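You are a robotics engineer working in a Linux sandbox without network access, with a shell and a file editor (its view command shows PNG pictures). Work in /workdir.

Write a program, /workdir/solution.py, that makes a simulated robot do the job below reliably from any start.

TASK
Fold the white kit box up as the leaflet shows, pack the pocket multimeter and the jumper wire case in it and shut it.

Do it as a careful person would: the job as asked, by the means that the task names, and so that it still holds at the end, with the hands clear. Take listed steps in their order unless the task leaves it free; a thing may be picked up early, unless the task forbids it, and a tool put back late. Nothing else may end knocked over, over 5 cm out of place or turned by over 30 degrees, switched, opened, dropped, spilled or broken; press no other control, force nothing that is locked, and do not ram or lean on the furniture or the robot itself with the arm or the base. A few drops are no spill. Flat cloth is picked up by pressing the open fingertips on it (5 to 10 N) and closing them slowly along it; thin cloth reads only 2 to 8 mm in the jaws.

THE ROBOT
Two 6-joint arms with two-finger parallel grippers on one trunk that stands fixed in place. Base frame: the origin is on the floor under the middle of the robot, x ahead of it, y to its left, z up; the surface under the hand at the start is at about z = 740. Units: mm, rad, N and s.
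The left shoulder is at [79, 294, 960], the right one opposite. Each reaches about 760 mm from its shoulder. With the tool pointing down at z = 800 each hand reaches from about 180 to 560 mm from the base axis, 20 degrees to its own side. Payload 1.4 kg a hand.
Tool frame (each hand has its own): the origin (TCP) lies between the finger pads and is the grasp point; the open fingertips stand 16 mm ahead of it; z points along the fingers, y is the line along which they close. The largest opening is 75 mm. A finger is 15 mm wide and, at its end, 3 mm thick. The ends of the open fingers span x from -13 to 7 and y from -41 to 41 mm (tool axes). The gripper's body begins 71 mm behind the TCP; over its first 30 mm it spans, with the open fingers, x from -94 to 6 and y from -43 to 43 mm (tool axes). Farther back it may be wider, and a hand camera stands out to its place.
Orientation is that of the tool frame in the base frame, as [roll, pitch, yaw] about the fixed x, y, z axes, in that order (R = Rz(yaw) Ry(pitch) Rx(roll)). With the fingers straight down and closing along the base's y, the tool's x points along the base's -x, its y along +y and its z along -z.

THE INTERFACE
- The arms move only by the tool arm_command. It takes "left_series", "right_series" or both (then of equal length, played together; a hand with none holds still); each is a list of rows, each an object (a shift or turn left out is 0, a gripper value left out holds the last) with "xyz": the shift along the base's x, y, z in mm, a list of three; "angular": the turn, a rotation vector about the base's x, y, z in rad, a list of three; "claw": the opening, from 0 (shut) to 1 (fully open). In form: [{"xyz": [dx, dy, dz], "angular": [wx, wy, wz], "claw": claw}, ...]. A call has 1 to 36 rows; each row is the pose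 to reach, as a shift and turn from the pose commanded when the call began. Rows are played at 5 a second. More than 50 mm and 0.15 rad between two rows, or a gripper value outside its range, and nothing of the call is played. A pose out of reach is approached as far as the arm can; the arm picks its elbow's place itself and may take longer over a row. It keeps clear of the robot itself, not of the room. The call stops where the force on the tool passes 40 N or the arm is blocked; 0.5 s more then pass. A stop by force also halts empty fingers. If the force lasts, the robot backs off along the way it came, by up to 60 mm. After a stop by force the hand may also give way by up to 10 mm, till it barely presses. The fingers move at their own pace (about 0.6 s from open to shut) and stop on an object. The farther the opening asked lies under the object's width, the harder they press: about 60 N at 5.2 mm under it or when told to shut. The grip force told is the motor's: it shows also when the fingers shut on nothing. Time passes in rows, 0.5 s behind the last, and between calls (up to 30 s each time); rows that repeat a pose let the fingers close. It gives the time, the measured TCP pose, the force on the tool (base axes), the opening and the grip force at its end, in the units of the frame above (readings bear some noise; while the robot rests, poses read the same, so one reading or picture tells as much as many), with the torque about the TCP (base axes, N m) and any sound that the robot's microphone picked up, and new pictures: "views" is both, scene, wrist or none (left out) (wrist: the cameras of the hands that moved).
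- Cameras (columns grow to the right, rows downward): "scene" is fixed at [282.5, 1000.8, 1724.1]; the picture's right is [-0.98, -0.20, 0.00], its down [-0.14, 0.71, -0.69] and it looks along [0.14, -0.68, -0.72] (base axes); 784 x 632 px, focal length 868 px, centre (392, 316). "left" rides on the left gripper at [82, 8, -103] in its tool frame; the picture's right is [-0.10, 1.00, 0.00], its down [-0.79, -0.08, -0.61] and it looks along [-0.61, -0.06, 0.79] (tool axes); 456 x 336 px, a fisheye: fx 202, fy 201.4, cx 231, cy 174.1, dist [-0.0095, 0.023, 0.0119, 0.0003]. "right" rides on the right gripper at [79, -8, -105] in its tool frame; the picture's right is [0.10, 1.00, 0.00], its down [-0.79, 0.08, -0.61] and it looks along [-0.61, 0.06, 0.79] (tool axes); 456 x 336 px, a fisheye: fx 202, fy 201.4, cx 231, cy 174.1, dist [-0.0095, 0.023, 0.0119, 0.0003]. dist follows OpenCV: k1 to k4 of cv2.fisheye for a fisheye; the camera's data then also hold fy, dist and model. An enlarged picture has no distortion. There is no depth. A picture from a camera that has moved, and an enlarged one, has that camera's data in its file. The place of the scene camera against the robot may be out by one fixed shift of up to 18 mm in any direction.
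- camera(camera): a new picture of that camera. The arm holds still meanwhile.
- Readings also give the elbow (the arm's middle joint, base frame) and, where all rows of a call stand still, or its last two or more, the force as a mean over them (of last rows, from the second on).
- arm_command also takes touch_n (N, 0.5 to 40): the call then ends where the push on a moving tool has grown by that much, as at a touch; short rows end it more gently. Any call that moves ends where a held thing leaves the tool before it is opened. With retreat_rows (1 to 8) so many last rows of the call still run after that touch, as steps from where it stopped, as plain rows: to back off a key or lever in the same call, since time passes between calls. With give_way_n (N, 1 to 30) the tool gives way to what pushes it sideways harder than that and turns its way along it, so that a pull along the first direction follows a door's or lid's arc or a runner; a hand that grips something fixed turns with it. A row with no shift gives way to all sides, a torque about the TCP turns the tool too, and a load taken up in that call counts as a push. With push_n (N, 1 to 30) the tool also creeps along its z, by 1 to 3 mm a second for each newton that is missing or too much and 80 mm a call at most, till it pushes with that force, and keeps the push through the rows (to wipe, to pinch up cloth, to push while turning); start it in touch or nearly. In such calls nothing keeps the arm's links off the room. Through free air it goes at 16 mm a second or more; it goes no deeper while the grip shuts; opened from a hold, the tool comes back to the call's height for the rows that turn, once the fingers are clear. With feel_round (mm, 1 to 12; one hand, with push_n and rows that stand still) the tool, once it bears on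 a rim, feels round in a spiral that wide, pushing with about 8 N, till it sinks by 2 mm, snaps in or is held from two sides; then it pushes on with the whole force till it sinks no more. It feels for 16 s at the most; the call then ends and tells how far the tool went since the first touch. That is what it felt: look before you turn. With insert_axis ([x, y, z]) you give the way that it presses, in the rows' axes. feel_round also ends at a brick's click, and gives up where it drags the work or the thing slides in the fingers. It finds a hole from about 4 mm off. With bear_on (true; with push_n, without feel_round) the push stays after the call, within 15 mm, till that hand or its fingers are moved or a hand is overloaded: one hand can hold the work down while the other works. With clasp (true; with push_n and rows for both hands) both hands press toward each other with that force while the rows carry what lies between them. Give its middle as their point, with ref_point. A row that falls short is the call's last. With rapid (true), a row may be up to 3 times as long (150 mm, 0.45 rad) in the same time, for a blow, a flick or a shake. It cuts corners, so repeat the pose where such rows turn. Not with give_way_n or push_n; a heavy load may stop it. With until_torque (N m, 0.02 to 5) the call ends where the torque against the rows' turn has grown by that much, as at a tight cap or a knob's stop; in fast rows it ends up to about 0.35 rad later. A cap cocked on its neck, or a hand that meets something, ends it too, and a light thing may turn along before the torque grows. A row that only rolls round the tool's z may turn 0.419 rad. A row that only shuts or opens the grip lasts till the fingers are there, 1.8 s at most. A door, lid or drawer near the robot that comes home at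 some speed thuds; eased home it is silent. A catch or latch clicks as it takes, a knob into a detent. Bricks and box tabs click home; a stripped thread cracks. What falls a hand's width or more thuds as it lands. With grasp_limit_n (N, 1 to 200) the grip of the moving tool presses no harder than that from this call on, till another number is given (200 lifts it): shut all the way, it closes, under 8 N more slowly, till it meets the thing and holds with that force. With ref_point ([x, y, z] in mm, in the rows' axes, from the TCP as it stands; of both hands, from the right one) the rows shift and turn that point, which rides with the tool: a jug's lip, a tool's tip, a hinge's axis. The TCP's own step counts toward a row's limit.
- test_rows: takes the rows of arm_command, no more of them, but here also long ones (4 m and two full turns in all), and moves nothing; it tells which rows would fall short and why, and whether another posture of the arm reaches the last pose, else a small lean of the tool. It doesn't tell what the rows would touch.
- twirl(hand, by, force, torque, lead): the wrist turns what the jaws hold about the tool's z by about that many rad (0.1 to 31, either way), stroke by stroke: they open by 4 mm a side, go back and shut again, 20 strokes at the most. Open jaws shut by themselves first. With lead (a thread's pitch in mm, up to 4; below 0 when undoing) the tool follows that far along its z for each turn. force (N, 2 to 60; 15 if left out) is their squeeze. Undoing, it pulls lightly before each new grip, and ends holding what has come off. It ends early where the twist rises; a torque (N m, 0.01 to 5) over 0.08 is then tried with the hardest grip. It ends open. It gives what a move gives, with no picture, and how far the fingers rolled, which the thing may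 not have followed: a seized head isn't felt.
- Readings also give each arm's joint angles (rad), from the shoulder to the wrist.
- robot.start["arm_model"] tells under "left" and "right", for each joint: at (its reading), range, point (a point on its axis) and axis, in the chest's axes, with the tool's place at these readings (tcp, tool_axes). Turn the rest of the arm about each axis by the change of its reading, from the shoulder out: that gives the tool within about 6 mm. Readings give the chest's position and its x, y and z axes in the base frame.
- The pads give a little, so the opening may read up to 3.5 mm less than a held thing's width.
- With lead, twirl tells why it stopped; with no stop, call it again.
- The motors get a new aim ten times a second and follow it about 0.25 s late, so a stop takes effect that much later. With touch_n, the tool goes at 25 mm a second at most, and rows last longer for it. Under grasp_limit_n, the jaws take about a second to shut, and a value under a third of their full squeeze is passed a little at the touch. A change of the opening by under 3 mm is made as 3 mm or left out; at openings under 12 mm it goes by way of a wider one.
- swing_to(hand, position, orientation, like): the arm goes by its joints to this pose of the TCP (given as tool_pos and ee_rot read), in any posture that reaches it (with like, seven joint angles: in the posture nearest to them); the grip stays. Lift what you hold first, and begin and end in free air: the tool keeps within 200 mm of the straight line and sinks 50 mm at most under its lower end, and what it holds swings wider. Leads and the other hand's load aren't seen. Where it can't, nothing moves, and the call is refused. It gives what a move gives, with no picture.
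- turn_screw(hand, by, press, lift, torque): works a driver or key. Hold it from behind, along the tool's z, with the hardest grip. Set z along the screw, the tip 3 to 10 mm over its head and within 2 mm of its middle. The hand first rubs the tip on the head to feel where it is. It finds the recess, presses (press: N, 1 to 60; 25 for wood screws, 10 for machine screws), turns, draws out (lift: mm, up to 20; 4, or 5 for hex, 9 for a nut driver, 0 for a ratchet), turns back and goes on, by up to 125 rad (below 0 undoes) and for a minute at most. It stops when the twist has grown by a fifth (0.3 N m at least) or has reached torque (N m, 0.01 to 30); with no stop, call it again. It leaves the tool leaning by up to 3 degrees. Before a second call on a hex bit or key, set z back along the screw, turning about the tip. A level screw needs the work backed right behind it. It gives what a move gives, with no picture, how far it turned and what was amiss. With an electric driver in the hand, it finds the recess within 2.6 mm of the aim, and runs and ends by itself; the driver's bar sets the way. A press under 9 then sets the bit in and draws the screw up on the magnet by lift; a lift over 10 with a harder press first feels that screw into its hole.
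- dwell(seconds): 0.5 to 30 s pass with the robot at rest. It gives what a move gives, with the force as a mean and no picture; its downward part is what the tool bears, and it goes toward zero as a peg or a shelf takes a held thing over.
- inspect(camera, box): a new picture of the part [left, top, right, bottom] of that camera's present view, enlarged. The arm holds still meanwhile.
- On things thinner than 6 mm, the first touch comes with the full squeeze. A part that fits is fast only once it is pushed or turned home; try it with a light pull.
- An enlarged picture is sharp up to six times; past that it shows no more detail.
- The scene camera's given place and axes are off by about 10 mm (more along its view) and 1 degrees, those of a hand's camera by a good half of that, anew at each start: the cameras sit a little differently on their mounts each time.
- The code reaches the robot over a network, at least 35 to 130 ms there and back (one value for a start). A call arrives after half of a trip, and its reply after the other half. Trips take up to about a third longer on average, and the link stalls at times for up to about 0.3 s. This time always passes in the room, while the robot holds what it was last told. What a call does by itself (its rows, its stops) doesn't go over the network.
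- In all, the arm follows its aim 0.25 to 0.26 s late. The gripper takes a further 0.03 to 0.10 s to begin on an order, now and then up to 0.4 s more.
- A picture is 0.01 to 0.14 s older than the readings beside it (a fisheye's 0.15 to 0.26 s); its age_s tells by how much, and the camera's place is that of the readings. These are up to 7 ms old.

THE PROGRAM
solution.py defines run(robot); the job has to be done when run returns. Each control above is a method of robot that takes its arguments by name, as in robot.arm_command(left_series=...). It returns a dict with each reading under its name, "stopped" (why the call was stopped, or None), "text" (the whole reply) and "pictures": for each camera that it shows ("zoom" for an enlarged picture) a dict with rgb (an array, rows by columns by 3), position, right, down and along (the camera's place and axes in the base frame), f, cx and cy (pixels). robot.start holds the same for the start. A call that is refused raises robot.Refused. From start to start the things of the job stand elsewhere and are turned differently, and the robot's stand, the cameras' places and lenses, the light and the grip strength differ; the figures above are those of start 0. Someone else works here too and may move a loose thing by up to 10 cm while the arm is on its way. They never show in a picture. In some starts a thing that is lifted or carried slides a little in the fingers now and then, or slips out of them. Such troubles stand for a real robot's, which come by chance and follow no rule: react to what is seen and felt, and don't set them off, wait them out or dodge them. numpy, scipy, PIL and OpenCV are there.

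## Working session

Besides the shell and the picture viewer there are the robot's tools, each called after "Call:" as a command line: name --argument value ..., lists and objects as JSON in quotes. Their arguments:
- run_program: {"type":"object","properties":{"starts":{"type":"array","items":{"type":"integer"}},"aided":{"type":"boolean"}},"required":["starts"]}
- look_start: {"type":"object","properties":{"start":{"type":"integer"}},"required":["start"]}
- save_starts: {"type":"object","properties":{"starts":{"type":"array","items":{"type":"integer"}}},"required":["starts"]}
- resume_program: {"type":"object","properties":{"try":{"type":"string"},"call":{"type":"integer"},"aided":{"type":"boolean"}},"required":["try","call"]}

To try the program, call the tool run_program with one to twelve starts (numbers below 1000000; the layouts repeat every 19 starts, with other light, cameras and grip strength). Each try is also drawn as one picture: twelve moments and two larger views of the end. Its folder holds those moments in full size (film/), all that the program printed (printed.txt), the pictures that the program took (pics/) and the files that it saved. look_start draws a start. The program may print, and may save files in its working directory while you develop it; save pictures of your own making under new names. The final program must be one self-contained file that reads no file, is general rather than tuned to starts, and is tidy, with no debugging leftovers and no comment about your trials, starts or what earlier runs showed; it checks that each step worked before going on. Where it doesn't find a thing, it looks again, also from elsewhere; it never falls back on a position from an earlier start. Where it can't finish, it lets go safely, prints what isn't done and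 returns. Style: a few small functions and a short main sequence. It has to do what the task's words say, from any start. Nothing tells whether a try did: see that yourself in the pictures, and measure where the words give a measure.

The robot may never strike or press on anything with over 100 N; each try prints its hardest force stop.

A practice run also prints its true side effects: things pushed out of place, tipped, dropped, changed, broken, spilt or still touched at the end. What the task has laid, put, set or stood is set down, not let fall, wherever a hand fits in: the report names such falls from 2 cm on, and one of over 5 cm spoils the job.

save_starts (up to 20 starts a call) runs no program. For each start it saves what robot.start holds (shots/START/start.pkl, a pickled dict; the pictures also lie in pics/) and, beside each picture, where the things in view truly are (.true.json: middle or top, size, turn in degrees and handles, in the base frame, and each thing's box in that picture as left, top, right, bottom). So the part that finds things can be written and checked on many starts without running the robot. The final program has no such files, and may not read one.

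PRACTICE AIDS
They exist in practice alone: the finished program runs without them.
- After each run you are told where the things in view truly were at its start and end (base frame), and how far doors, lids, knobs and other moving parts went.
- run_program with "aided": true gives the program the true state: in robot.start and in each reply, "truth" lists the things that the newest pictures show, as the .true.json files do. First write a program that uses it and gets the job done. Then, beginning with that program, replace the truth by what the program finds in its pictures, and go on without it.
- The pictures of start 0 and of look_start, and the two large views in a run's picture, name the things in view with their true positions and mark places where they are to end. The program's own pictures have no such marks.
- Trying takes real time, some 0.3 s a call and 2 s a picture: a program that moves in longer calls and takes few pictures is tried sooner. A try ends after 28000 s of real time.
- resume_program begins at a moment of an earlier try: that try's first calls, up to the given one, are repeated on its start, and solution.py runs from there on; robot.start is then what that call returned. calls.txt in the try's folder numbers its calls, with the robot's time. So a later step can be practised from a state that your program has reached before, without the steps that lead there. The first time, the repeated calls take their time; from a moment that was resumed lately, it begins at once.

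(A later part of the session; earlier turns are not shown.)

```bash
cd /workdir && grep -vE "^ plan look" runs/093_start33/log.txt | sed -n '28,75p' | cut -c1-230
```

```text
 slid [0. 0. 0.] [0. 0. 0.]
 [239.7] down r [-109.8 -418.2 -0.1][ -91. -464.3 -0.3] e[-3.7 1. -2.4][ 0. 0.5 -0.1] w49.7 F[-1 0 2] t[ 0 0 0 -1 0 0] | d4,1,0.2 
 recognise jumper wire case 62 None
 item jumper wire case [ 399. -278.  -43.] 0.61
[246.8] #17 aside jumper wire case  > 314,161,22.7 | d4,1,0.2 
 plan carry the pocket multimeter @300,-240,-45 1 0 0 0 25.0 strain
 item pocket multimeter [ 336. -173.   20.] 0.57
 [259.3] taken r [-134.9 -322. 4.2][ -81.5 -324.5 4.2] e[ 0.6 -0.3 0.2][ 0.1 -0.1 0. ] w53.5 F[0 0 0] t | d4,1,0.1 
 [264.5] carried r [-184.2 -340.9 19.4][-163.5 -390.2 19.3] e[-0.3 1.3 -2.7][0.1 0.1 0.4] w53.5 F[ 2 1 -3] t | d4,1,0.2 
 recognise pocket multimeter 86 @-2,0,-90
 slid [0. 0. 0.] [0. 0. 0.]
 [270.2] down r [-184.8 -342.4 4.3][-164.6 -391.9 4.1] e[-1.1 -0.4 2.2][ 0.1 0.1 -0.1] w53.5 F[-1 0 5] t[0 0 0 0 0 0] | d4,1,0.2 
 recognise pocket multimeter 62 None
 item pocket multimeter [ 300. -242.  -48.] 0.57
[277.8] #21 aside pocket multimeter  > 314,161,22.7 | d4,1,0.2 
 plan move the box right side left 0 0 -1 22.6 leaflet
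 look 22 111/128s2 312,160,22.8 rs=94 rfe=-41 rbe=-40 | d6,1,0.1 
[305.6] #23 carried 177/187s1 178/187s1 > 362,58,4.4 | d4,4,0.2 
 plan raise the left side right 40 0 -1 13.5 stand
 look 24 120/143s1 362,59,4.5 rs=94 rfe=-41 rbe=-40 | d4,3,-0.0 
STOP 326.7  ['; short by 6.0 mm and 0.017 rad)'] 3/6 q [ 68  58  78  45  88 -25] dq [ 0  4  2 -2 -2  0] gap 43 F [ 1  1 14]
 [327.5]  closed r [-150.5 34.6 -1.9][-76.1 34.8 2.3] e[ 1.7 -0.2 2.3][-0. -0.3 -0. ] w74.5 F[ 0 -1 -1] t 
 [327.5] rocked r [-150.5 34.6 -1.9][-76.1 34.8 2.3] e[ 1.7 -0.2 2.3][-0. -0.3 -0. ] w74.5 F[ 0 -1 -1] t | d4,3,-0.0 
STOP 336.5  [' short by 15.0 mm and 0.035 rad)'] 4/6 q [ 68  59  77  46  88 -25] dq [ 0  4  2 -2 -2  0] gap 48 F [ 2  1 10]
 [337.4]  closed r [-149.9 35.8 -2. ][-75.5 35.7 1.7] e[ 1.2 -0.5 1.7][-0.1 -0.1 -0.1] w74.5 F[-1 -2 -1] t 
 [337.4] rocked r [-149.9 35.8 -2. ][-75.5 35.7 1.7] e[ 1.2 -0.5 1.7][-0.1 -0.1 -0.1] w74.5 F[-1 -2 -1] t | d4,3,-0.0 
STOP 344.2  [' short by 10.0 mm and 0.017 rad)'] 3/5 q [ 68  58  78  46  88 -25] dq [ 0  3  2 -1 -2  0] gap 37 F [ 1 -1  9]
 [345.0]  closed r [-150.8 34.2 -1.8][-76.4 34.5 2. ] e[ 1.1 -0.1 1.9][ 0. -0.2 -0.1] w74.5 F[ 1 -1 -1] t 
 [345.0] rocked r [-150.8 34.2 -1.8][-76.4 34.5 2. ] e[ 1.1 -0.1 1.9][ 0. -0.2 -0.1] w74.5 F[ 1 -1 -1] t | d4,3,-0.0 
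STOP 351.7  [' short by 12.0 mm and 0.035 rad)'] 3/4 q [ 68  58  77  46  88 -25] dq [ 0  4  2 -1 -2  0] gap 40 F [1 0 8]
 [352.6]  closed r [-151.1 35.7 -2. ][-76.7 35.8 1.7] e[ 0.9 -0.3 1.8][-0.1 -0.2 -0. ] w74.5 F[-1 -2 0] t 
 [352.6] rocked r [-151.1 35.7 -2. ][-76.7 35.8 1.7] e[ 0.9 -0.3 1.8][-0.1 -0.2 -0. ] w74.5 F[-1 -2 0] t | d4,3,-0.0 
STOP 360.2  ['; short by 7.0 mm and 0.017 rad)'] 3/4 q [ 68  58  77  46  89 -25] dq [ 0  3  2 -1 -2  0] gap 36 F [ 0 -1  8]
 [361.0]  closed r [-150.2 34.9 -1.8][-75.9 35.1 2.7] e[ 1.3 -0.3 2. ][-0. -0.3 -0.1] w74.5 F[ 1 2 -1] t 
 [361.0] rocked r [-150.2 34.9 -1.8][-75.9 35.1 2.7] e[ 1.3 -0.3 2. ][-0. -0.3 -0.1] w74.5 F[ 1 2 -1] t | d4,3,-0.0 
 plan bend the left side left -40 0 1 4.3 stand
 plan hold the box z[-0.06,0.7,-0.71]x[-1.0,-0.08,-0.0] 25.0 strain
 look 25 111/113s1 362,59,4.2 rs=95 ls=3 rfe=-41 rbe=-40 | d4,2,0.3 ls=0
PRINT Trying again, as the left side lies too low to be taken.
[397.9] #26 bend left side 187/199s1 186/200s1 > 362,58,4.2 | d4,2,0.3 
 plan raise the left side right 40 0 -1 14.2 stand
 look 27 116/143s1 361,58,4.5 rs=94 rfe=-41 rbe=-39 | d5,2,0.0 
STOP 419.9  [' short by 11.0 mm and 0.017 rad)'] 3/6 q [ 68  59  77  45  88 -25] dq [ 0  4  2 -2 -2  0] gap 44 F [ 0  0 10]
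 [420.8]  closed r [-150.7 32.3 -1.6][-77.2 32.4 0.9] e[ 1.3 -1.8 2. ][ 0. 0.1 -0.2] w73.5 F[ 0 -1 0] t 
 [420.8] rocked r [-150.7 32.3 -1.6][-77.2 32.4 0.9] e[ 1.3 -1.8 2. ][ 0. 0.1 -0.2] w73.5 F[ 0 -1 0] t | d5,2,0.0 
STOP 429.6  ['; short by 9.0 mm and 0.017 rad)'] 3/6 q [ 68  58  77  46  88 -25] dq [ 0  3  2 -1 -2  0] gap 35 F [1 1 8]
 [430.4]  closed r [-149.9 36. -1.7][-76.5 36.3 2.5] e[ 1.5 -0.3 2.1][ 0.1 -0.3 -0.1] w73.5 F[ 1 2 -1] t 
 [430.4] rocked r [-149.9 36. -1.7][-76.5 36.3 2.5] e[ 1.5 -0.3 2.1][ 0.1 -0.3 -0.1] w73.5 F[ 1 2 -1] t | d5,2,0.0 
```

```bash
cd /workdir && ls runs/093_start33 | head; grep -n "reach" runs/093_start33/calls.txt | head -3; sed -n 1,130p src/a_geometry.py; grep -h "STOP.*short by" runs/09[13]_*/log.txt | cut -c1-150 | awk '{$2="";print}' | sort | uniq | head -70
```

```text
calls.txt
film
film.png
fit001.jpg
fit002.jpg
fit003.jpg
fit004.jpg
fit005.jpg
fit006.jpg
fit007.jpg
import contextlib
import itertools
import re
from typing import NamedTuple

import cv2
import numpy as np
from scipy.linalg import block_diag
from scipy.optimize import least_squares
from scipy.spatial.distance import cdist
from scipy.spatial.transform import Rotation

X, Y, Z = np.eye(3)
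TABLE = 740.0
HANDS = ('left', 'right')


class Failed(Exception):
    """A step did not work."""


class NoRoom(Failed):
    """The arms cannot do a step where the things lie now."""


# ---------------------------------------------------------------- poses

def unit(v):
    return np.asarray(v, float) / np.linalg.norm(v)


def cross(a, b):
    return np.array([a[1] * b[2] - a[2] * b[1], a[2] * b[0] - a[0] * b[2], a[0] * b[1] - a[1] * b[0]])


def rotation(vector):
    return cv2.Rodrigues(np.asarray(vector, float))[0]


def rotvec(matrix):
    return Rotation.from_matrix(matrix).as_rotvec()


def pose(axes=np.eye(3), place=(0, 0, 0)):
    T = np.eye(4)
    T[:3, :3], T[:3, 3] = axes, place
    return T


def inverse(T):
    return pose(T[:3, :3].T, -T[:3, :3].T @ T[:3, 3])


def apply(T, points):
    return np.asarray(points, float) @ T[:3, :3].T + T[:3, 3]


def shift(*offset):
    return pose(place=offset)


def turn(axis, degrees, about=(0, 0, 0)):
    R = rotation(np.radians(degrees) * np.asarray(axis, float))
    return pose(R, about - R @ about)


def on_table(x, y, yaw):
    return shift(x, y, TABLE) @ turn(Z, yaw)


def heading(T):
    return np.degrees(np.arctan2(T[1, 0], T[0, 0]))


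def blend(A, B, share):
    turned = rotation(rotvec(B[:3, :3] @ A[:3, :3].T) * share)
    return pose(turned @ A[:3, :3], A[:3, 3] + (B[:3, 3] - A[:3, 3]) * share)


def ray(degrees):
    return np.array([np.cos(np.radians(degrees)), np.sin(np.radians(degrees)), 0])


def pointing(azimuth, tilt, roll):
    """Tool axes: the fingers point down, with the wrist tilted toward the azimuth."""
    return (turn(ray(azimuth + 90), tilt) @ turn(Z, azimuth + roll) @ turn(Y, 180))[:3, :3]


# ---------------------------------------------------------------- the arms

SIDE = {'left': 1, 'right': -1}
UPPER_ARM, FOREARM, FOREARM_BEND, WRIST_LINK, HAND_LENGTH, HAND_OFFSET = 264.0, 252.2, 0.2402, 74.1, 166.0, 44.5
JOINT_RANGE = np.array([[-2.58, 3.01], [-1.53, 2.05], [0.45, 3.05], [-1.535, 1.535], [0.04, 3.10], [-2.05, 2.05]])
JOINT_STIFFNESS = np.array([70, 70, 70, 10, 10, 10]) * 1e3  # N mm per rad
TIP = np.array([-1.5, 0, 16])  # between the fingertips, in the tool frame
WIDEST = 75.0
FIRM = 55  # a limit on the squeeze that lets the gripper use its whole strength, in N


def shoulder(hand):
    return np.array([60, 300 * SIDE[hand], 960.0])


def joints_for(hand, T):
    """Joint angles for a tool pose. The elbow is stretched, and so out of its range, where the pose is too far."""
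    x, z = T[:3, 0], T[:3, 2]
    wrist = T[:3, 3] - HAND_LENGTH * z - HAND_OFFSET * x - shoulder(hand)
    outward = unit(wrist * (1, 1, 0))
    across = cross(Z, outward)
    link = unit(z - (z @ across) * across)
    fore = wrist - WRIST_LINK * link
    reach, height = fore @ outward - 20, fore[2]
    cosine = (reach ** 2 + height ** 2 - UPPER_ARM ** 2 - FOREARM ** 2) / (2 * UPPER_ARM * FOREARM)
    elbow = np.arccos(np.clip(cosine, -1, 1))
    lift = np.arctan2(reach, height) - np.arctan2(FOREARM * np.sin(elbow), UPPER_ARM + FOREARM * np.cos(elbow))
    pitch = np.arctan2(link @ outward, link[2]) % (2 * np.pi)
    x0 = cross(across, link)
    return np.array([-SIDE[hand] * np.arctan2(outward[1], outward[0]), lift, elbow + FOREARM_BEND,
                     pitch - lift - elbow - FOREARM_BEND, np.pi / 2 + SIDE[hand] * np.arcsin(z @ across),
                     -SIDE[hand] * np.arctan2(x @ cross(z, x0), x @ x0)])


def chain(hand, q):
    """The tool pose at these joint angles, with the joints' axes and a point on each."""
    side = SIDE[hand]
    outward = np.array([np.cos(q[0]), -side * np.sin(q[0]), 0])
    across = cross(Z, outward)
    upper, fore, link = (outward * np.sin(a) + Z * np.cos(a) for a in (q[1], q[1] + q[2] - FOREARM_BEND, q[1:4].sum()))
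    points = shoulder(hand) + np.cumsum(
        [0 * Z, 20 * outward, UPPER_ARM * upper, FOREARM * fore, WRIST_LINK * link, 0 * Z], 0)
STOP  [' short by 10.0 mm and 0.017 rad)'] 3/5 q [ 68 58 78 46 88 -25] dq [ 0 3 2 -1 -2 0] gap 37 F [ 1 -1 9]
STOP  [' short by 10.0 mm and 0.017 rad)'] 3/6 q [ 68 59 78 45 88 -25] dq [ 0 4 2 -2 -2 0] gap 44 F [ 2 1 10]
STOP  [' short by 10.0 mm and 0.017 rad)'] 4/5 q [ 67 55 86 41 87 -24] dq [ 0 4 2 -2 -2 0] gap 45 F [ 2 2 12]
STOP  [' short by 11.0 mm and 0.017 rad)'] 3/6 q [ 68 59 77 45 88 -25] dq [ 0 4 2 -2 -2 0] gap 44 F [ 0 0 10]
STOP  [' short by 11.0 mm and 0.017 rad)'] 3/6 q [ 68 59 77 46 88 -25] dq [ 0 4 2 -2 -2 0] gap 45 F [ 2 0 11]
STOP  [' short by 11.0 mm and 0.017 rad)'] 4/5 q [ 67 55 86 41 87 -24] dq [ 0 5 2 -2 -3 1] gap 52 F [ 2 0 12]
STOP  [' short by 12.0 mm and 0.035 rad)'] 3/4 q [ 68 58 77 46 88 -25] dq [ 0 4 2 -1 -2 0] gap 40 F [1 0 8]
STOP  [' short by 12.0 mm and 0.035 rad)'] 3/4 q [ 68 58 78 45 88 -25] dq [ 0 4 2 -1 -2 0] gap 41 F [1 0 9]
STOP  [' short by 12.0 mm and 0.035 rad)'] 3/4 q [ 68 58 78 46 88 -25] dq [ 0 4 2 -2 -2 0] gap 41 F [2 3 9]
STOP  [' short by 14.0 mm and 0.035 rad)'] 3/4 q [ 68 58 77 46 88 -25] dq [ 0 4 2 -2 -2 0] gap 41 F [1 2 8]
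STOP  [' short by 14.0 mm and 0.035 rad)'] 4/4 q [ 67 55 86 41 87 -24] dq [ 0 5 2 -2 -3 1] gap 50 F [ 1 3 14]
STOP  [' short by 15.0 mm and 0.035 rad)'] 3/4 q [ 68 58 78 45 88 -25] dq [ 0 4 2 -1 -2 0] gap 42 F [ 0 -1 8]
STOP  [' short by 15.0 mm and 0.035 rad)'] 3/6 q [ 68 59 78 45 88 -25] dq [ 0 4 2 -2 -2 0] gap 45 F [2 2 9]
STOP  [' short by 15.0 mm and 0.035 rad)'] 4/6 q [ 68 59 77 46 88 -25] dq [ 0 4 2 -2 -2 0] gap 48 F [ 2 1 10]
STOP  [' short by 20.0 mm and 0.087 rad)'] 25/26 q [-36 -1 87 73 90 0] dq [-36 -11 24 -13 -34 -24] gap 144 F [-2 -1 -2]
STOP  [' short by 22.0 mm and 0.105 rad)'] 25/26 q [-34 2 86 79 90 4] dq [-30 -12 21 -9 -26 -19] gap 120 F [-3 0 -4]
STOP  [' short by 23.0 mm and 0.105 rad)'] 25/26 q [-35 1 86 77 91 -2] dq [-33 -13 23 -11 -30 -21] gap 135 F [2 1 1]
STOP  [' short by 37.0 mm and 0.122 rad)'] 2/31 q [ 54 23 116 6 92 -47] dq [-5 -2 -1 3 0 3] gap 38 F [-1 0 0]
STOP  [' short by 37.0 mm and 0.122 rad)'] 2/31 q [ 54 23 116 6 92 -47] dq [-5 -2 -1 4 0 3] gap 38 F [ 2 2 -1]
STOP  [' short by 37.0 mm and 0.122 rad)'] 2/31 q [ 54 23 116 6 92 -47] dq [-5 -2 -1 4 0 3] gap 38 F [0 0 0]
STOP  [' short by 37.0 mm and 0.122 rad)'] 2/31 q [ 54 23 116 6 92 -47] dq [-5 -2 -1 4 0 3] gap 38 F [0 1 1]
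STOP  ['; short by 3.0 mm and 0.017 rad)'] 25/25 q [ 55 34 97 76 114 -35] dq [ 1 2 -2 2 1 1] gap 6 F [ 0 4 -2]
STOP  ['; short by 3.0 mm and 0.017 rad)'] 7/7 q [ 55 34 97 76 114 -35] dq [ 1 1 -2 2 1 1] gap 7 F [-1 4 -3]
STOP  ['; short by 4.0 mm and 0.017 rad)'] 3/4 q [ 68 58 77 46 88 -25] dq [ 0 3 2 -1 -2 0] gap 36 F [ 2 1 10]
STOP  ['; short by 4.0 mm and 0.017 rad)'] 3/4 q [ 68 58 77 46 88 -25] dq [ 0 4 2 -2 -2 1] gap 37 F [2 4 9]
STOP  ['; short by 4.0 mm and 0.017 rad)'] 3/6 q [ 68 58 78 45 88 -25] dq [ 0 4 2 -2 -2 0] gap 43 F [ 2 1 12]
STOP  ['; short by 4.0 mm and 0.017 rad)'] 5/5 q [ 48 34 121 15 104 41] dq [ 0 5 3 2 -1 0] gap 65 F [-1 0 19]
STOP  ['; short by 5.0 mm and 0.017 rad)'] 3/5 q [ 68 58 77 46 88 -25] dq [ 0 4 2 -1 -1 0] gap 37 F [0 0 9]
STOP  ['; short by 5.0 mm and 0.017 rad)'] 3/5 q [ 68 58 77 46 88 -25] dq [ 0 4 2 -1 -1 0] gap 38 F [ 2 2 10]
STOP  ['; short by 5.0 mm and 0.017 rad)'] 3/5 q [ 68 58 78 45 88 -25] dq [ 0 3 2 -2 -2 0] gap 39 F [ 2 2 11]
STOP  ['; short by 5.0 mm and 0.017 rad)'] 7/11 q [ 55 34 123 -12 91 -52] dq [ 0 -4 10 16 -2 4] gap 123 F [ 0 -1 1]
STOP  ['; short by 5.0 mm and 0.105 rad)'] 6/26 q [ 52 22 123 -3 80 -40] dq [ -4 -5 10 18 -12 7] gap 131 F [ 0 -2 0]
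STOP  ['; short by 6.0 mm and 0.017 rad)'] 3/6 q [ 68 57 78 45 88 -25] dq [ 0 3 2 -1 -1 0] gap 35 F [4 2 9]
STOP  ['; short by 6.0 mm and 0.017 rad)'] 3/6 q [ 68 58 78 45 88 -25] dq [ 0 4 2 -2 -2 0] gap 43 F [ 1 1 14]
STOP  ['; short by 6.0 mm and 0.017 rad)'] 5/10 q [ 27 47 121 -17 42 37] dq [ 0 2 3 10 10 -9] gap 69 F [0 1 2]
STOP  ['; short by 6.0 mm and 0.035 rad)'] 25/25 q [ 55 32 100 74 114 -40] dq [ 1 3 -4 3 1 2] gap 9 F [0 1 0]
STOP  ['; short by 6.0 mm and 0.035 rad)'] 6/6 q [ 55 32 100 74 114 -40] dq [ 2 3 -4 3 1 2] gap 11 F [ 0 2 -2]
STOP  ['; short by 6.0 mm and 0.052 rad)'] 9/9 q [ 55 32 100 75 114 -40] dq [ 1 3 -4 3 1 2] gap 9 F [-2 5 -2]
STOP  ['; short by 6.0 mm and 0.052 rad)'] 9/9 q [ 55 32 100 75 114 -40] dq [ 2 3 -3 3 1 2] gap 10 F [ 0 2 -2]
STOP  ['; short by 6.0 mm and 0.105 rad)'] 18/26 q [ 35 30 76 68 81 -14] dq [ 1 -17 32 -19 7 -5] gap 46 F [-1 -1 -1]
STOP  ['; short by 7.0 mm and 0.017 rad)'] 3/4 q [ 68 58 77 46 89 -25] dq [ 0 3 2 -1 -2 0] gap 36 F [ 0 -1 8]
STOP  ['; short by 7.0 mm and 0.017 rad)'] 3/6 q [ 68 58 77 46 88 -25] dq [ 0 4 1 -1 -1 0] gap 37 F [2 5 8]
STOP  ['; short by 7.0 mm and 0.017 rad)'] 3/6 q [ 68 58 77 46 89 -25] dq [ 0 4 2 -1 -1 0] gap 37 F [ 2 2 10]
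STOP  ['; short by 7.0 mm and 0.052 rad)'] 6/6 q [ 52 35 96 79 116 -29] dq [ 2 3 -4 4 1 2] gap 11 F [-1 2 -2]
STOP  ['; short by 7.0 mm and 0.052 rad)'] 9/9 q [ 52 35 96 79 116 -29] dq [ 2 3 -4 3 1 2] gap 11 F [-1 3 -1]
STOP  ['; short by 8.0 mm and 0.017 rad)'] 3/4 q [ 68 57 78 45 88 -25] dq [ 0 3 2 -1 -2 0] gap 35 F [1 0 9]
STOP  ['; short by 8.0 mm and 0.017 rad)'] 3/4 q [ 68 58 78 45 88 -25] dq [ 0 4 2 -1 -2 0] gap 40 F [1 2 9]
STOP  ['; short by 8.0 mm and 0.017 rad)'] 3/5 q [ 68 58 77 46 89 -25] dq [ 0 3 2 -1 -2 0] gap 39 F [ 2 4 11]
STOP  ['; short by 8.0 mm and 0.017 rad)'] 3/5 q [ 68 58 78 45 88 -25] dq [ 0 4 2 -1 -2 0] gap 38 F [2 2 9]
STOP  ['; short by 8.0 mm and 0.052 rad)'] 10/26 q [ 34 19 113 14 82 -19] dq [-20 -8 16 1 -16 4] gap 147 F [-16 4 -2]
STOP  ['; short by 8.0 mm and 0.052 rad)'] 25/25 q [ 52 35 96 79 116 -29] dq [ 2 4 -4 3 1 2] gap 10 F [0 2 0]
STOP  ['; short by 8.0 mm and 0.052 rad)'] 9/9 q [ 52 35 96 79 116 -29] dq [ 2 3 -4 4 1 2] gap 12 F [-1 3 -2]
STOP  ['; short by 9.0 mm and 0.017 rad)'] 3/4 q [ 68 57 78 45 88 -25] dq [ 0 3 2 -1 -2 0] gap 36 F [2 0 7]
STOP  ['; short by 9.0 mm and 0.017 rad)'] 3/4 q [ 68 57 78 45 88 -25] dq [ 0 3 2 -1 -2 0] gap 37 F [ 0 -1 9]
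STOP  ['; short by 9.0 mm and 0.017 rad)'] 3/6 q [ 68 58 77 46 88 -25] dq [ 0 3 2 -1 -2 0] gap 35 F [1 1 8]
STOP  ['; short by 9.0 mm and 0.035 rad)'] 7/11 q [ 58 34 123 -14 96 -50] dq [ 1 -4 9 16 -1 5] gap 118 F [0 0 0]
STOP  ['dy; short by 3.0 mm and 0.0 rad)'] 3/6 q [ 68 57 78 45 88 -25] dq [ 0 3 1 -1 -2 0] gap 35 F [ 3 2 11]
STOP  ['e; short by 13.0 mm and 0.0 rad)'] 6/6 q [35 41 86 35 73 44] dq [ 4 -29 72 -42 -5 -1] gap 127 F [ 0 -2 1]
STOP  ['m; short by 10.0 mm and 0.0 rad)'] 8/11 q [ 56 31 123 -9 89 -55] dq [ 0 -6 9 21 -1 4] gap 121 F [0 0 0]
STOP  ['m; short by 12.0 mm and 0.0 rad)'] 8/11 q [ 54 30 125 -11 87 -58] dq [ 0 -7 9 21 -1 4] gap 120 F [ 0 -1 0]
STOP  ['m; short by 18.0 mm and 0.0 rad)'] 9/11 q [ 42 45 103 -3 58 48] dq [-1 -6 11 18 9 -9] gap 106 F [0 0 0]
```

```bash
cd /workdir && sed -n 130,322p src/a_geometry.py
```

```text
        [0 * Z, 20 * outward, UPPER_ARM * upper, FOREARM * fore, WRIST_LINK * link, 0 * Z], 0)
    z = link * np.sin(q[4]) - side * across * np.cos(q[4])
    x0 = cross(across, link)
    x = x0 * np.cos(q[5]) - side * cross(z, x0) * np.sin(q[5])
    T = pose(np.array([x, cross(z, x), z]).T, points[5] + HAND_LENGTH * z + HAND_OFFSET * x)
    return T, np.array([-side * Z, across, across, across, -side * x0, -side * z]), points


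def footing(hand, errors):
    """How an arm's foot is displaced. Its errors are six joint angles, a shift and two tilts."""
    return shift(*shoulder(hand) + errors[6:9]) @ pose(rotation([*errors[9:], 0])) @ shift(*-shoulder(hand))


def true_pose(hand, reading, errors):
    return footing(hand, errors) @ chain(hand, joints_for(hand, reading) + errors[:6])[0]


FINGER_BALLS = np.array([(x, radius, z, radius) for z, radius, xs in (
    (14.4, 1.6, (-7, -1.5, 4)), (6, 2.6, (-11, -4, 3)), (-3, 3.6, (-16, -7, 2.5)), (-14, 4.8, (-23, -11, 1)),
    (-27, 6.2, (-32, -16, 0)), (-42, 8, (-50, -25, -2)), (-58, 11, (-85, -65, -45, -25, -4))) for x in xs])
HAND_BALLS = np.array([(x, y, -80, 10) for x in (-85, -58, -31, -4) for y in (-34, 0, 34)]
                      + [(-44.5, 0, z, 31) for z in (-112, -140, -170)] + [(-82, 0, -100, 15), (92, 0, -115, 20)]
                      + [(x, 0, -115, 10) for x in (0, 25, 50)])
FINGERTIP_BALLS = 24  # so many of the first balls are the part of the fingers that works on things
GRIPPER_BALLS = 2 * len(FINGER_BALLS) + len(HAND_BALLS)


def arm_fingers(width):
    finger = FINGER_BALLS + (0, width / 2, 0, 0)
    return np.hstack([finger, finger * (1, -1, 1, 1)]).reshape(-1, 4)


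def arm_balls(hand, q, width):
    """The arm as balls (x, y, z, radius), from the fingertips to the shoulder."""
    T, axes, points = chain(hand, q)
    balls = np.vstack([arm_fingers(width), HAND_BALLS])
    balls[:, :3] = apply(T, balls[:, :3])
    motor = SIDE[hand] * axes[4]
    links = [(*points[4] + 42 * motor, 33), (*points[4] + 65 * motor, 33),
             (*(points[3] + points[4]) / 2 + 38 * motor, 30), (*points[3], 40), (*points[2], 50)]
    links += [(*points[3] + (points[2] - points[3]) * s, 36) for s in (0.16, 0.32, 0.48, 0.64, 0.8)]
    links += [(*points[2] + (points[1] - points[2]) * s, 38) for s in (0.2, 0.4, 0.6)]
    return np.vstack([balls, links])


class Block(NamedTuple):
    name: str
    frame: np.ndarray
    low: tuple
    high: tuple

    def gaps(self, balls):
        local = (balls[:, :3] - self.frame[:3, 3]) @ self.frame[:3, :3]
        beyond = np.maximum(self.low - local, local - self.high)
        return np.linalg.norm(np.maximum(beyond, 0), axis=1) + np.minimum(beyond.max(1), 0) - balls[:, 3]

    def grown(self, margin):
        return self._replace(low=np.subtract(self.low, margin), high=np.add(self.high, margin))

    def covers(self, eye, points):
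        """Whether the block lies between the eye and these points."""
        start, ways = apply(inverse(self.frame), eye), (points - eye) @ self.frame[:3, :3] + 1e-9
        a, b = (self.low - start) / ways, (self.high - start) / ways
        return np.maximum(np.minimum(a, b).max(-1), 0) < np.minimum(np.maximum(a, b).min(-1), 1)


STAND = (Block('beam', pose(), (-110, -430, 790), (140, 430, 880)), Block('pole', pose(), (-90, -40, 0), (-10, 40, 1800)))
TABLE_TOP = Block('table', pose(), (0, -2000, 0), (2000, 2000, TABLE))


# ---------------------------------------------------------------- the box
# Its frame lies under the middle of the base: y points to the lid, x to the right side.

CARD = 3.0


def mirrored(outline):
    return [(-x, y) for x, y in outline[::-1]]


def symmetric(half):
    return half + mirrored(half)


class Panel(NamedTuple):
    parent: str
    axis: tuple
    pivot: tuple
    outline: list


SIDE_WALL = [(96.6, -78.2), (143.5, -78.2), (143.5, 78.2), (96.6, 78.2)]
FRONT_EAR = [(98.8, -78.2), (98.8, -137.1), (131.0, -137.1), (141.4, -116.5), (141.4, -78.2)]
BACK_EAR = [(99.5, 78.2), (141.5, 78.2), (141.5, 112.7), (131.2, 132.4), (99.5, 132.4)]
WING = [(91.8, 134.8), (98.3, 136), (106.7, 141.2), (113.6, 149), (122.4, 163.3), (129.9, 178.5), (129.9, 259.9),
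        (91.8, 275.3)]
SLOT = [(34.7, -76.8), (70.9, -76.8), (70.9, -72.5), (34.7, -72.5)]
PANELS = {
    'base': Panel(None, None, None, symmetric([(96.6, -81.6), (96.6, 81.6)])),
    'right side': Panel('base', -Y, (96.6, 0), SIDE_WALL),
    'left side': Panel('base', Y, (-96.6, 0), mirrored(SIDE_WALL)),
    'right front ear': Panel('right side', -X, (96.6, -78.2), FRONT_EAR),
    'left front ear': Panel('left side', -X, (-96.6, -78.2), mirrored(FRONT_EAR)),
    'right back ear': Panel('right side', X, (96.6, 78.2), BACK_EAR),
    'left back ear': Panel('left side', X, (-96.6, 78.2), mirrored(BACK_EAR)),
    'front wall': Panel('base', -X, (0, -81.6), symmetric([(97, -128.5), (97, -81.6)])),
    'wall top': Panel('front wall', -X, (0, -128.5), symmetric([(93, -135.3), (93, -128.5)])),
    'inner wall': Panel('wall top', -X, (0, -135.3), symmetric(
        [(35.5, -179), (37, -182), (69, -182), (70.5, -179), (89.7, -179), (92.8, -135.3)])),
    'back wall': Panel('base', X, (0, 81.6), symmetric([(96.4, 81.6), (96.4, 128.7)])),
    'lid': Panel('back wall', X, (0, 128.7), symmetric([(92.5, 128.7), (92.5, 281.7)])),
    'right lid wing': Panel('lid', -Y, (91.8, 281.7), WING),
    'left lid wing': Panel('lid', Y, (-91.8, 281.7), mirrored(WING)),
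    'lid flap': Panel('lid', X, (0, 281.7), symmetric([(86.5, 281.7), (75, 320)])),
}


class Box:
    """Where the box lies and how far each crease is folded, in degrees."""

    def __init__(self, frame, angles=None):
        self.frame = frame
        self.angles = {**dict.fromkeys(list(PANELS)[1:], 0.0), **(angles or {})}
        self.frames = {'base': frame}
        for name, angle in self.angles.items():
            panel = PANELS[name]
            self.frames[name] = self.frames[panel.parent] @ turn(panel.axis, angle, np.r_[panel.pivot, CARD / 2])

    def folded(self, angles):
        return Box(self.frame, {**self.angles, **angles})

    def crease(self, name):
        """A crease's frame: x runs out along the unfolded panel, y is the way it folds, z is its axis."""
        panel = PANELS[name]
        return self.frames[panel.parent] @ pose(np.array([cross(Z, panel.axis), Z, panel.axis]).T,
                                                (*panel.pivot, CARD / 2))

    def blocks(self, moving=()):
        """The panels as obstacles, but for the moving ones and what hangs on them."""
        left_out, blocks = set(moving), []
        for name, panel in PANELS.items():
            if name in left_out or panel.parent in left_out:
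                left_out.add(name)
            else:
                blocks.append(Block(name, self.frames[name], (*np.min(panel.outline, 0), 0),
                                    (*np.max(panel.outline, 0), CARD)))
        return blocks

    def sweep(self, name, angles):
        """The blocks that a panel and what hangs on it pass through as it is folded to these angles."""
        fixed = {block.name for block in self.blocks([name])}
        return [block for angle in angles for block in self.folded({name: angle}).blocks() if block.name not in fixed]


# ---------------------------------------------------------------- what is believed

ARM_ERRORS = np.r_[np.radians([0, 0.5, 0.4, 0, 0, 0]), 0, 0, -4, np.radians([0, -1.1])]
ARM_DOUBTS = np.r_[np.radians([0.4, 0.6, 0.6, 2.5, 1.5, 3]), 10, 2.5, 3, np.radians([0.25, 0.4])]
JOINT_SLACK = np.radians([0.12, 0.12, 0.12, 0.3, 0.3, 0.3])  # what differs from one posture to the next
ARM_PART, PLACE_PART = {'left': slice(0, 11), 'right': slice(11, 22)}, [22, 23, 24]
CREASE_PART = {name: 25 + k for k, name in enumerate(list(PANELS)[1:])}


def believed_box(values):
    return Box(on_table(*values[PLACE_PART]), {name: values[k] for name, k in CREASE_PART.items()})


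class Belief:
    """The arms' errors, the box's place and the creases' angles, as a mean and its covariance."""

    def __init__(self):
        self.update(np.r_[ARM_ERRORS, ARM_ERRORS, np.zeros(17)],
                    np.diag(np.r_[ARM_DOUBTS, ARM_DOUBTS, np.full(17, 0.2)] ** 2))

    def update(self, mean, spread):
        self.mean, self.spread, self.box = mean, spread, believed_box(mean)

    def errors(self, hand):
        return self.mean[ARM_PART[hand]].copy()

    def reset(self, parts, values, doubts):
        mean, spread = self.mean.copy(), self.spread.copy()
        mean[parts] = values
        spread[parts, :] = spread[:, parts] = 0
        spread[parts, parts] = np.square(doubts)
        self.update(mean, spread)

    def expect(self, angles, doubt=8):
        self.reset([CREASE_PART[name] for name in angles], list(angles.values()), doubt)

    def loosen(self):
        """Allow for the box having slid a little, and for its folds having crept."""
        self.spread += np.diag(np.r_[np.zeros(22), 3, 3, 1, 0.015 * self.mean[25:]] ** 2)
```

```bash
cd /workdir && grep -vE "^ plan look" runs/093_start22/log.txt | sed -n '/left side.*>/,$p' | grep -vE "closed|rocked" | cut -c1-230 | head -90
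```

```text
[208.9] #13 bend left side 128/136s2 130/135s1 > ls=90 lfe=-17 lbe=-16 505,266,-15.8 | d-2,1,0.5 
 plan carry the jumper wire case @360,-220,-135 1 30 0 0 25.0 strain
 item jumper wire case [552.  -8. -24.] 0.56
 [233.3] taken r [ 94. -253.1 4. ][ 143.1 -260. 3.9] e[-0.2 -0.3 -0.6][0.3 0. 0.1] w49.6 F[ 1 1 -1] t[0 0 0 0 0 0] | d-2,1,0.5 
 [241.6] carried r [ -3.7 -481.7 42.1][ -27.5 -525.2 42.3] e[-3.3 0.9 -2.3][-0. 0.5 0.5] w49.6 F[-2 -2 -1] t | d-2,1,0.5 
 recognise jumper wire case 86 @2,-0,-90
 slid [0. 0. 0.] [0. 0. 0.]
 [247.7] down r [ -1.9 -485. 1. ][ -26.1 -528.3 1.4] e[-1.6 -2.3 -1.3][-0.3 0.6 -0. ] w49.6 F[-2 1 6] t[0 0 0 0 0 0] | d-2,1,0.5 
 recognise jumper wire case 62 None
 item jumper wire case [ 357. -224. -133.] 0.56
[257.6] #17 aside jumper wire case  > 505,266,-15.8 | d-2,1,0.5 
 plan carry the pocket multimeter @500,-200,-45 1 0 0 0 25.0 strain
 item pocket multimeter [ 417. -125.   32.] 0.62
 [273.8] taken r [ 8.9 -423. 4.3][ 44.8 -383.2 4.4] e[0.4 1.4 0.4][0.1 0. 0.1] w53.6 F[0 0 1] t[ 0 0 -1 0 0 0] | d-2,1,0.5 
 [282.0] carried r [ 93.8 -441.1 20.8][ 140.7 -467.1 20.8] e[-1.5 1.1 -1.2][ 0.3 -0.1 0.2] w53.6 F[-2 0 0] t | d-2,1,0.5 
 recognise pocket multimeter 68 @-0,-0,-90
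 slid [ 0.  -1.5  2. ] [0. 0. 0.]
 [290.1] down r [ 95.5 -441.3 5.7][ 142.3 -467.4 5.9] e[-0.6 -0.3 5.8][-0.2 -0.1 -0. ] w53.6 F[-1 0 5] t[0 0 0 0 0 0] | d-2,1,0.5 
 recognise pocket multimeter 62 None
 item pocket multimeter [ 495. -200.  -45.] 0.63
[296.1] #21 aside pocket multimeter  > 505,266,-15.8 | d-2,1,0.5 
 plan move the box left side left 0 0 1 25.0 strain
 look 22 141/146s1 506,266,-15.8 ls=90 lfe=-17 lbe=-16 | d-2,0,0.5 
[325.2] #23 carried 119/149s2 118/149s1 > 402,61,-7.7 | d-2,-0,0.3 
 plan raise the right side left -40 0 1 5.9 strain
 look 24 105/136s1 403,59,-7.8 ls=90 lfe=-17 lbe=-16 | d-3,2,0.4 
 plan bend the right side left -40 35 -1 7.9 strain
 plan hold the box z[0.1,0.7,-0.71]x[-0.99,0.14,-0.0] 24.7 strain
 look 25 64/70s2 402,64,-6.5 rs=25 ls=90 lfe=-17 lbe=-16 | d-5,0,0.4 rs=22
 [498.2]  pinched l [97. 39.3 27.2][94.6 39.3 27.5] e[-3.3 -0.5 -6.1][-0.7 1.4 0.3] w2.5 F[ 2 0 -2] t 
 [502.4] in l [75.2 40.1 25.3][61.8 40.1 16.8] e[-2.8 0.1 -5.8][0.1 0.6 0. ] w15.8 F[ 5 -1 1] t | d-5,0,0.5 rs=124
 [516.0] peak l [58.3 43.1 5. ][35.1 43.2 4.8] e[ -8. 2.9 -13.4][1.1 1.4 0. ] w23.2 F[ 5 -1 16] t | d-5,0,0.6 rs=159 rfe=-74 rbe=-74
[522.7] #26 bend right side 109/139s4 109/138s1 > rs=94 rfe=-38 rbe=-38 399,62,-6.3 | d-3,2,0.3 
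 plan move the box right side left 0 0 -1 25.0 strain
 look 27 74/102s1 398,63,-6.3 rs=93 ls=90 rfe=-38 lfe=-17 rbe=-38 lbe=-16 | d-2,1,0.3 
[547.0] #28 carried 146/180s4 144/178s1 > rs=87 403,58,-7.1 | d-3,1,0.2 
 plan fold the right front ear right -27.0 68.0 1 20 135 20.6 strain
 plan hold the box z[-0.09,-0.7,-0.71]x[-0.99,0.12,-0.0] 20.6 strain
 look 29 77/94s1 404,60,-6.7 rs=87 ls=89 rfe=-39 lfe=-17 rbe=-38 lbe=-16 | d-4,-1,-0.1 
 [588.0] peak r [ 64.8 -44. 22.8][ 63.3 -45.5 22.9] e[-1.9 1.6 -7.7][-0. 0.6 1. ] w2.1 F[5 5 0] t | d-4,-1,-0.2 rfe=134
 box [399.   55.   -5.7] 0.36
[599.2] #30 fold_ear right front ear 96/149s2 96/138s1 96/138s1 > rfe=80 397,56,-7.0 | d2,4,0.2 
 plan move the box right side left 0 0 1 21.0 joints
 look 31 115/139s1 401,55,-7.4 rs=88 ls=89 rfe=80 lfe=-17 rbe=-38 lbe=-16 | d-2,5,0.5 
[633.8] #32 carried 127/153s1 127/152s1 > 403,57,-7.7 | d-2,2,0.5 rfe=78
plan fold the right front ear right -27.0 90.0 1 20 150 -3.2 joints
PRINT Trying again, as no room to fold the right front ear.
[638.0] #33 fold_ear right front ear 73/97s1 73/97s0 > 403,56,-7.6 | d-2,3,0.5 rfe=78
 plan fold the right front ear right -27.0 90.0 1 20 150 14.8 joints
 plan hold the box z[-0.09,-0.7,-0.71]x[-0.99,0.13,-0.0] 25.0 strain
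 look 34 108/111s2 404,59,-7.1 rs=88 ls=89 rfe=82 lfe=-17 rbe=-38 lbe=-16 | d-3,0,-0.1 rfe=78
 [671.3] peak r [ 76.5 -42.3 32.8][ 74.7 -43.4 32.9] e[ 0.6 -3.6 1.6][-1.4 -0.8 0.7] w2.1 F[0 2 2] t | d-4,-2,-1.2 rfe=148
travel right -32.5 joints
 box [399.   55.   -8.1] 0.39
[682.9] #35 fold_ear right front ear 106/155s2 106/141s1 107/140s1 > rfe=88 397,54,-8.3 | d2,4,0.0 rfe=71
 plan fold the left front ear right 27.0 -90.0 1 55 150 25.0 strain
 look 36 103/115s4 401,57,-8.3 rs=90 ls=89 rfe=73 lfe=-17 rbe=-38 lbe=-16 | d-1,1,0.0 
 [713.9] peak r [-82. -50.2 33.7][-80.2 -51.3 33.8] e[-0.5 -0.6 2.6][-0.4 -0.4 -1.1] w2.1 F[0 2 0] t | d-1,1,0.1 ls=87 lfe=149
 box [399.   52.   -7.3] 0.37
[727.2] #37 fold_ear left front ear 115/170s1 119/170s1 120/155s1 > rfe=73 lfe=6 399,53,-8.6 | d-1,5,0.4 lfe=87
 plan fold the left front ear right 27.0 -82.0 1 20 150 22.5 joints
 look 38 80/101s2 400,56,-8.3 rs=91 ls=89 rfe=73 lfe=3 rbe=-38 lbe=-16 | d-1,2,0.1 lfe=87
PRINT Trying again, as the card does not lie flat in the jaws.
[758.3] #39 fold_ear left front ear 134/174s1 134/174s1 > lfe=3 399,57,-8.3 | d-0,3,0.1 lfe=87
 plan fold the left front ear right 27.0 -90.0 1 40 150 25.0 strain
 plan hold the box z[-0.1,-0.7,-0.71]x[-0.99,0.14,-0.0] 25.0 strain
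 look 40 110/131s2 400,58,-8.4 rs=90 ls=89 rfe=72 lfe=-3 rbe=-37 lbe=-16 | d-1,1,0.3 lfe=87
PRINT Trying again, as the card does not lie flat in the jaws.
[793.8] #41 fold_ear left front ear 137/182s1 135/182s1 > lfe=-3 400,58,-8.5 | d-1,3,0.2 lfe=87
 plan fold the left front ear right 27.0 -90.0 1 40 150 25.0 strain
 plan hold the box z[-0.1,-0.7,-0.71]x[-0.99,0.15,0.0] 25.0 strain
 look 42 99/113s1 400,59,-8.5 rs=90 ls=89 rfe=72 lfe=-5 rbe=-37 lbe=-16 | d-1,1,0.3 lfe=87
PRINT Trying again, as the card does not lie flat in the jaws.
[829.1] #43 fold_ear left front ear 139/182s1 139/183s1 > 399,59,-8.5 | d-1,3,0.3 lfe=87
 plan fold the left front ear right 27.0 -90.0 1 40 150 25.0 strain
 plan hold the box z[-0.1,-0.7,-0.71]x[-0.99,0.15,0.0] 25.0 strain
 look 44 95/106s1 399,60,-8.4 rs=90 ls=89 rfe=72 lfe=-6 rbe=-38 lbe=-16 | d-1,1,0.2 lfe=87
PRINT Trying again, as the card does not lie flat in the jaws.
[864.3] #45 fold_ear left front ear 136/175s0 137/175s0 > 399,60,-8.5 | d-1,2,0.3 lfe=87
 plan fold the left front ear right 27.0 -90.0 1 40 150 25.0 strain
 plan hold the box z[-0.1,-0.7,-0.71]x[-0.99,0.15,-0.0] 25.0 strain
 look 46 95/102s1 399,61,-8.4 rs=90 ls=89 rfe=72 lfe=-7 rbe=-38 lbe=-15 | d-1,2,0.2 lfe=87
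PRINT Trying again, as the card does not lie flat in the jaws.
[899.4] #47 fold_ear left front ear 138/183s1 138/183s1 > 399,61,-8.5 | d-1,2,0.3 lfe=87
PRINT Stopped, as the left front ear is not in its place. Not done: folding the box up, packing it, shutting it
```

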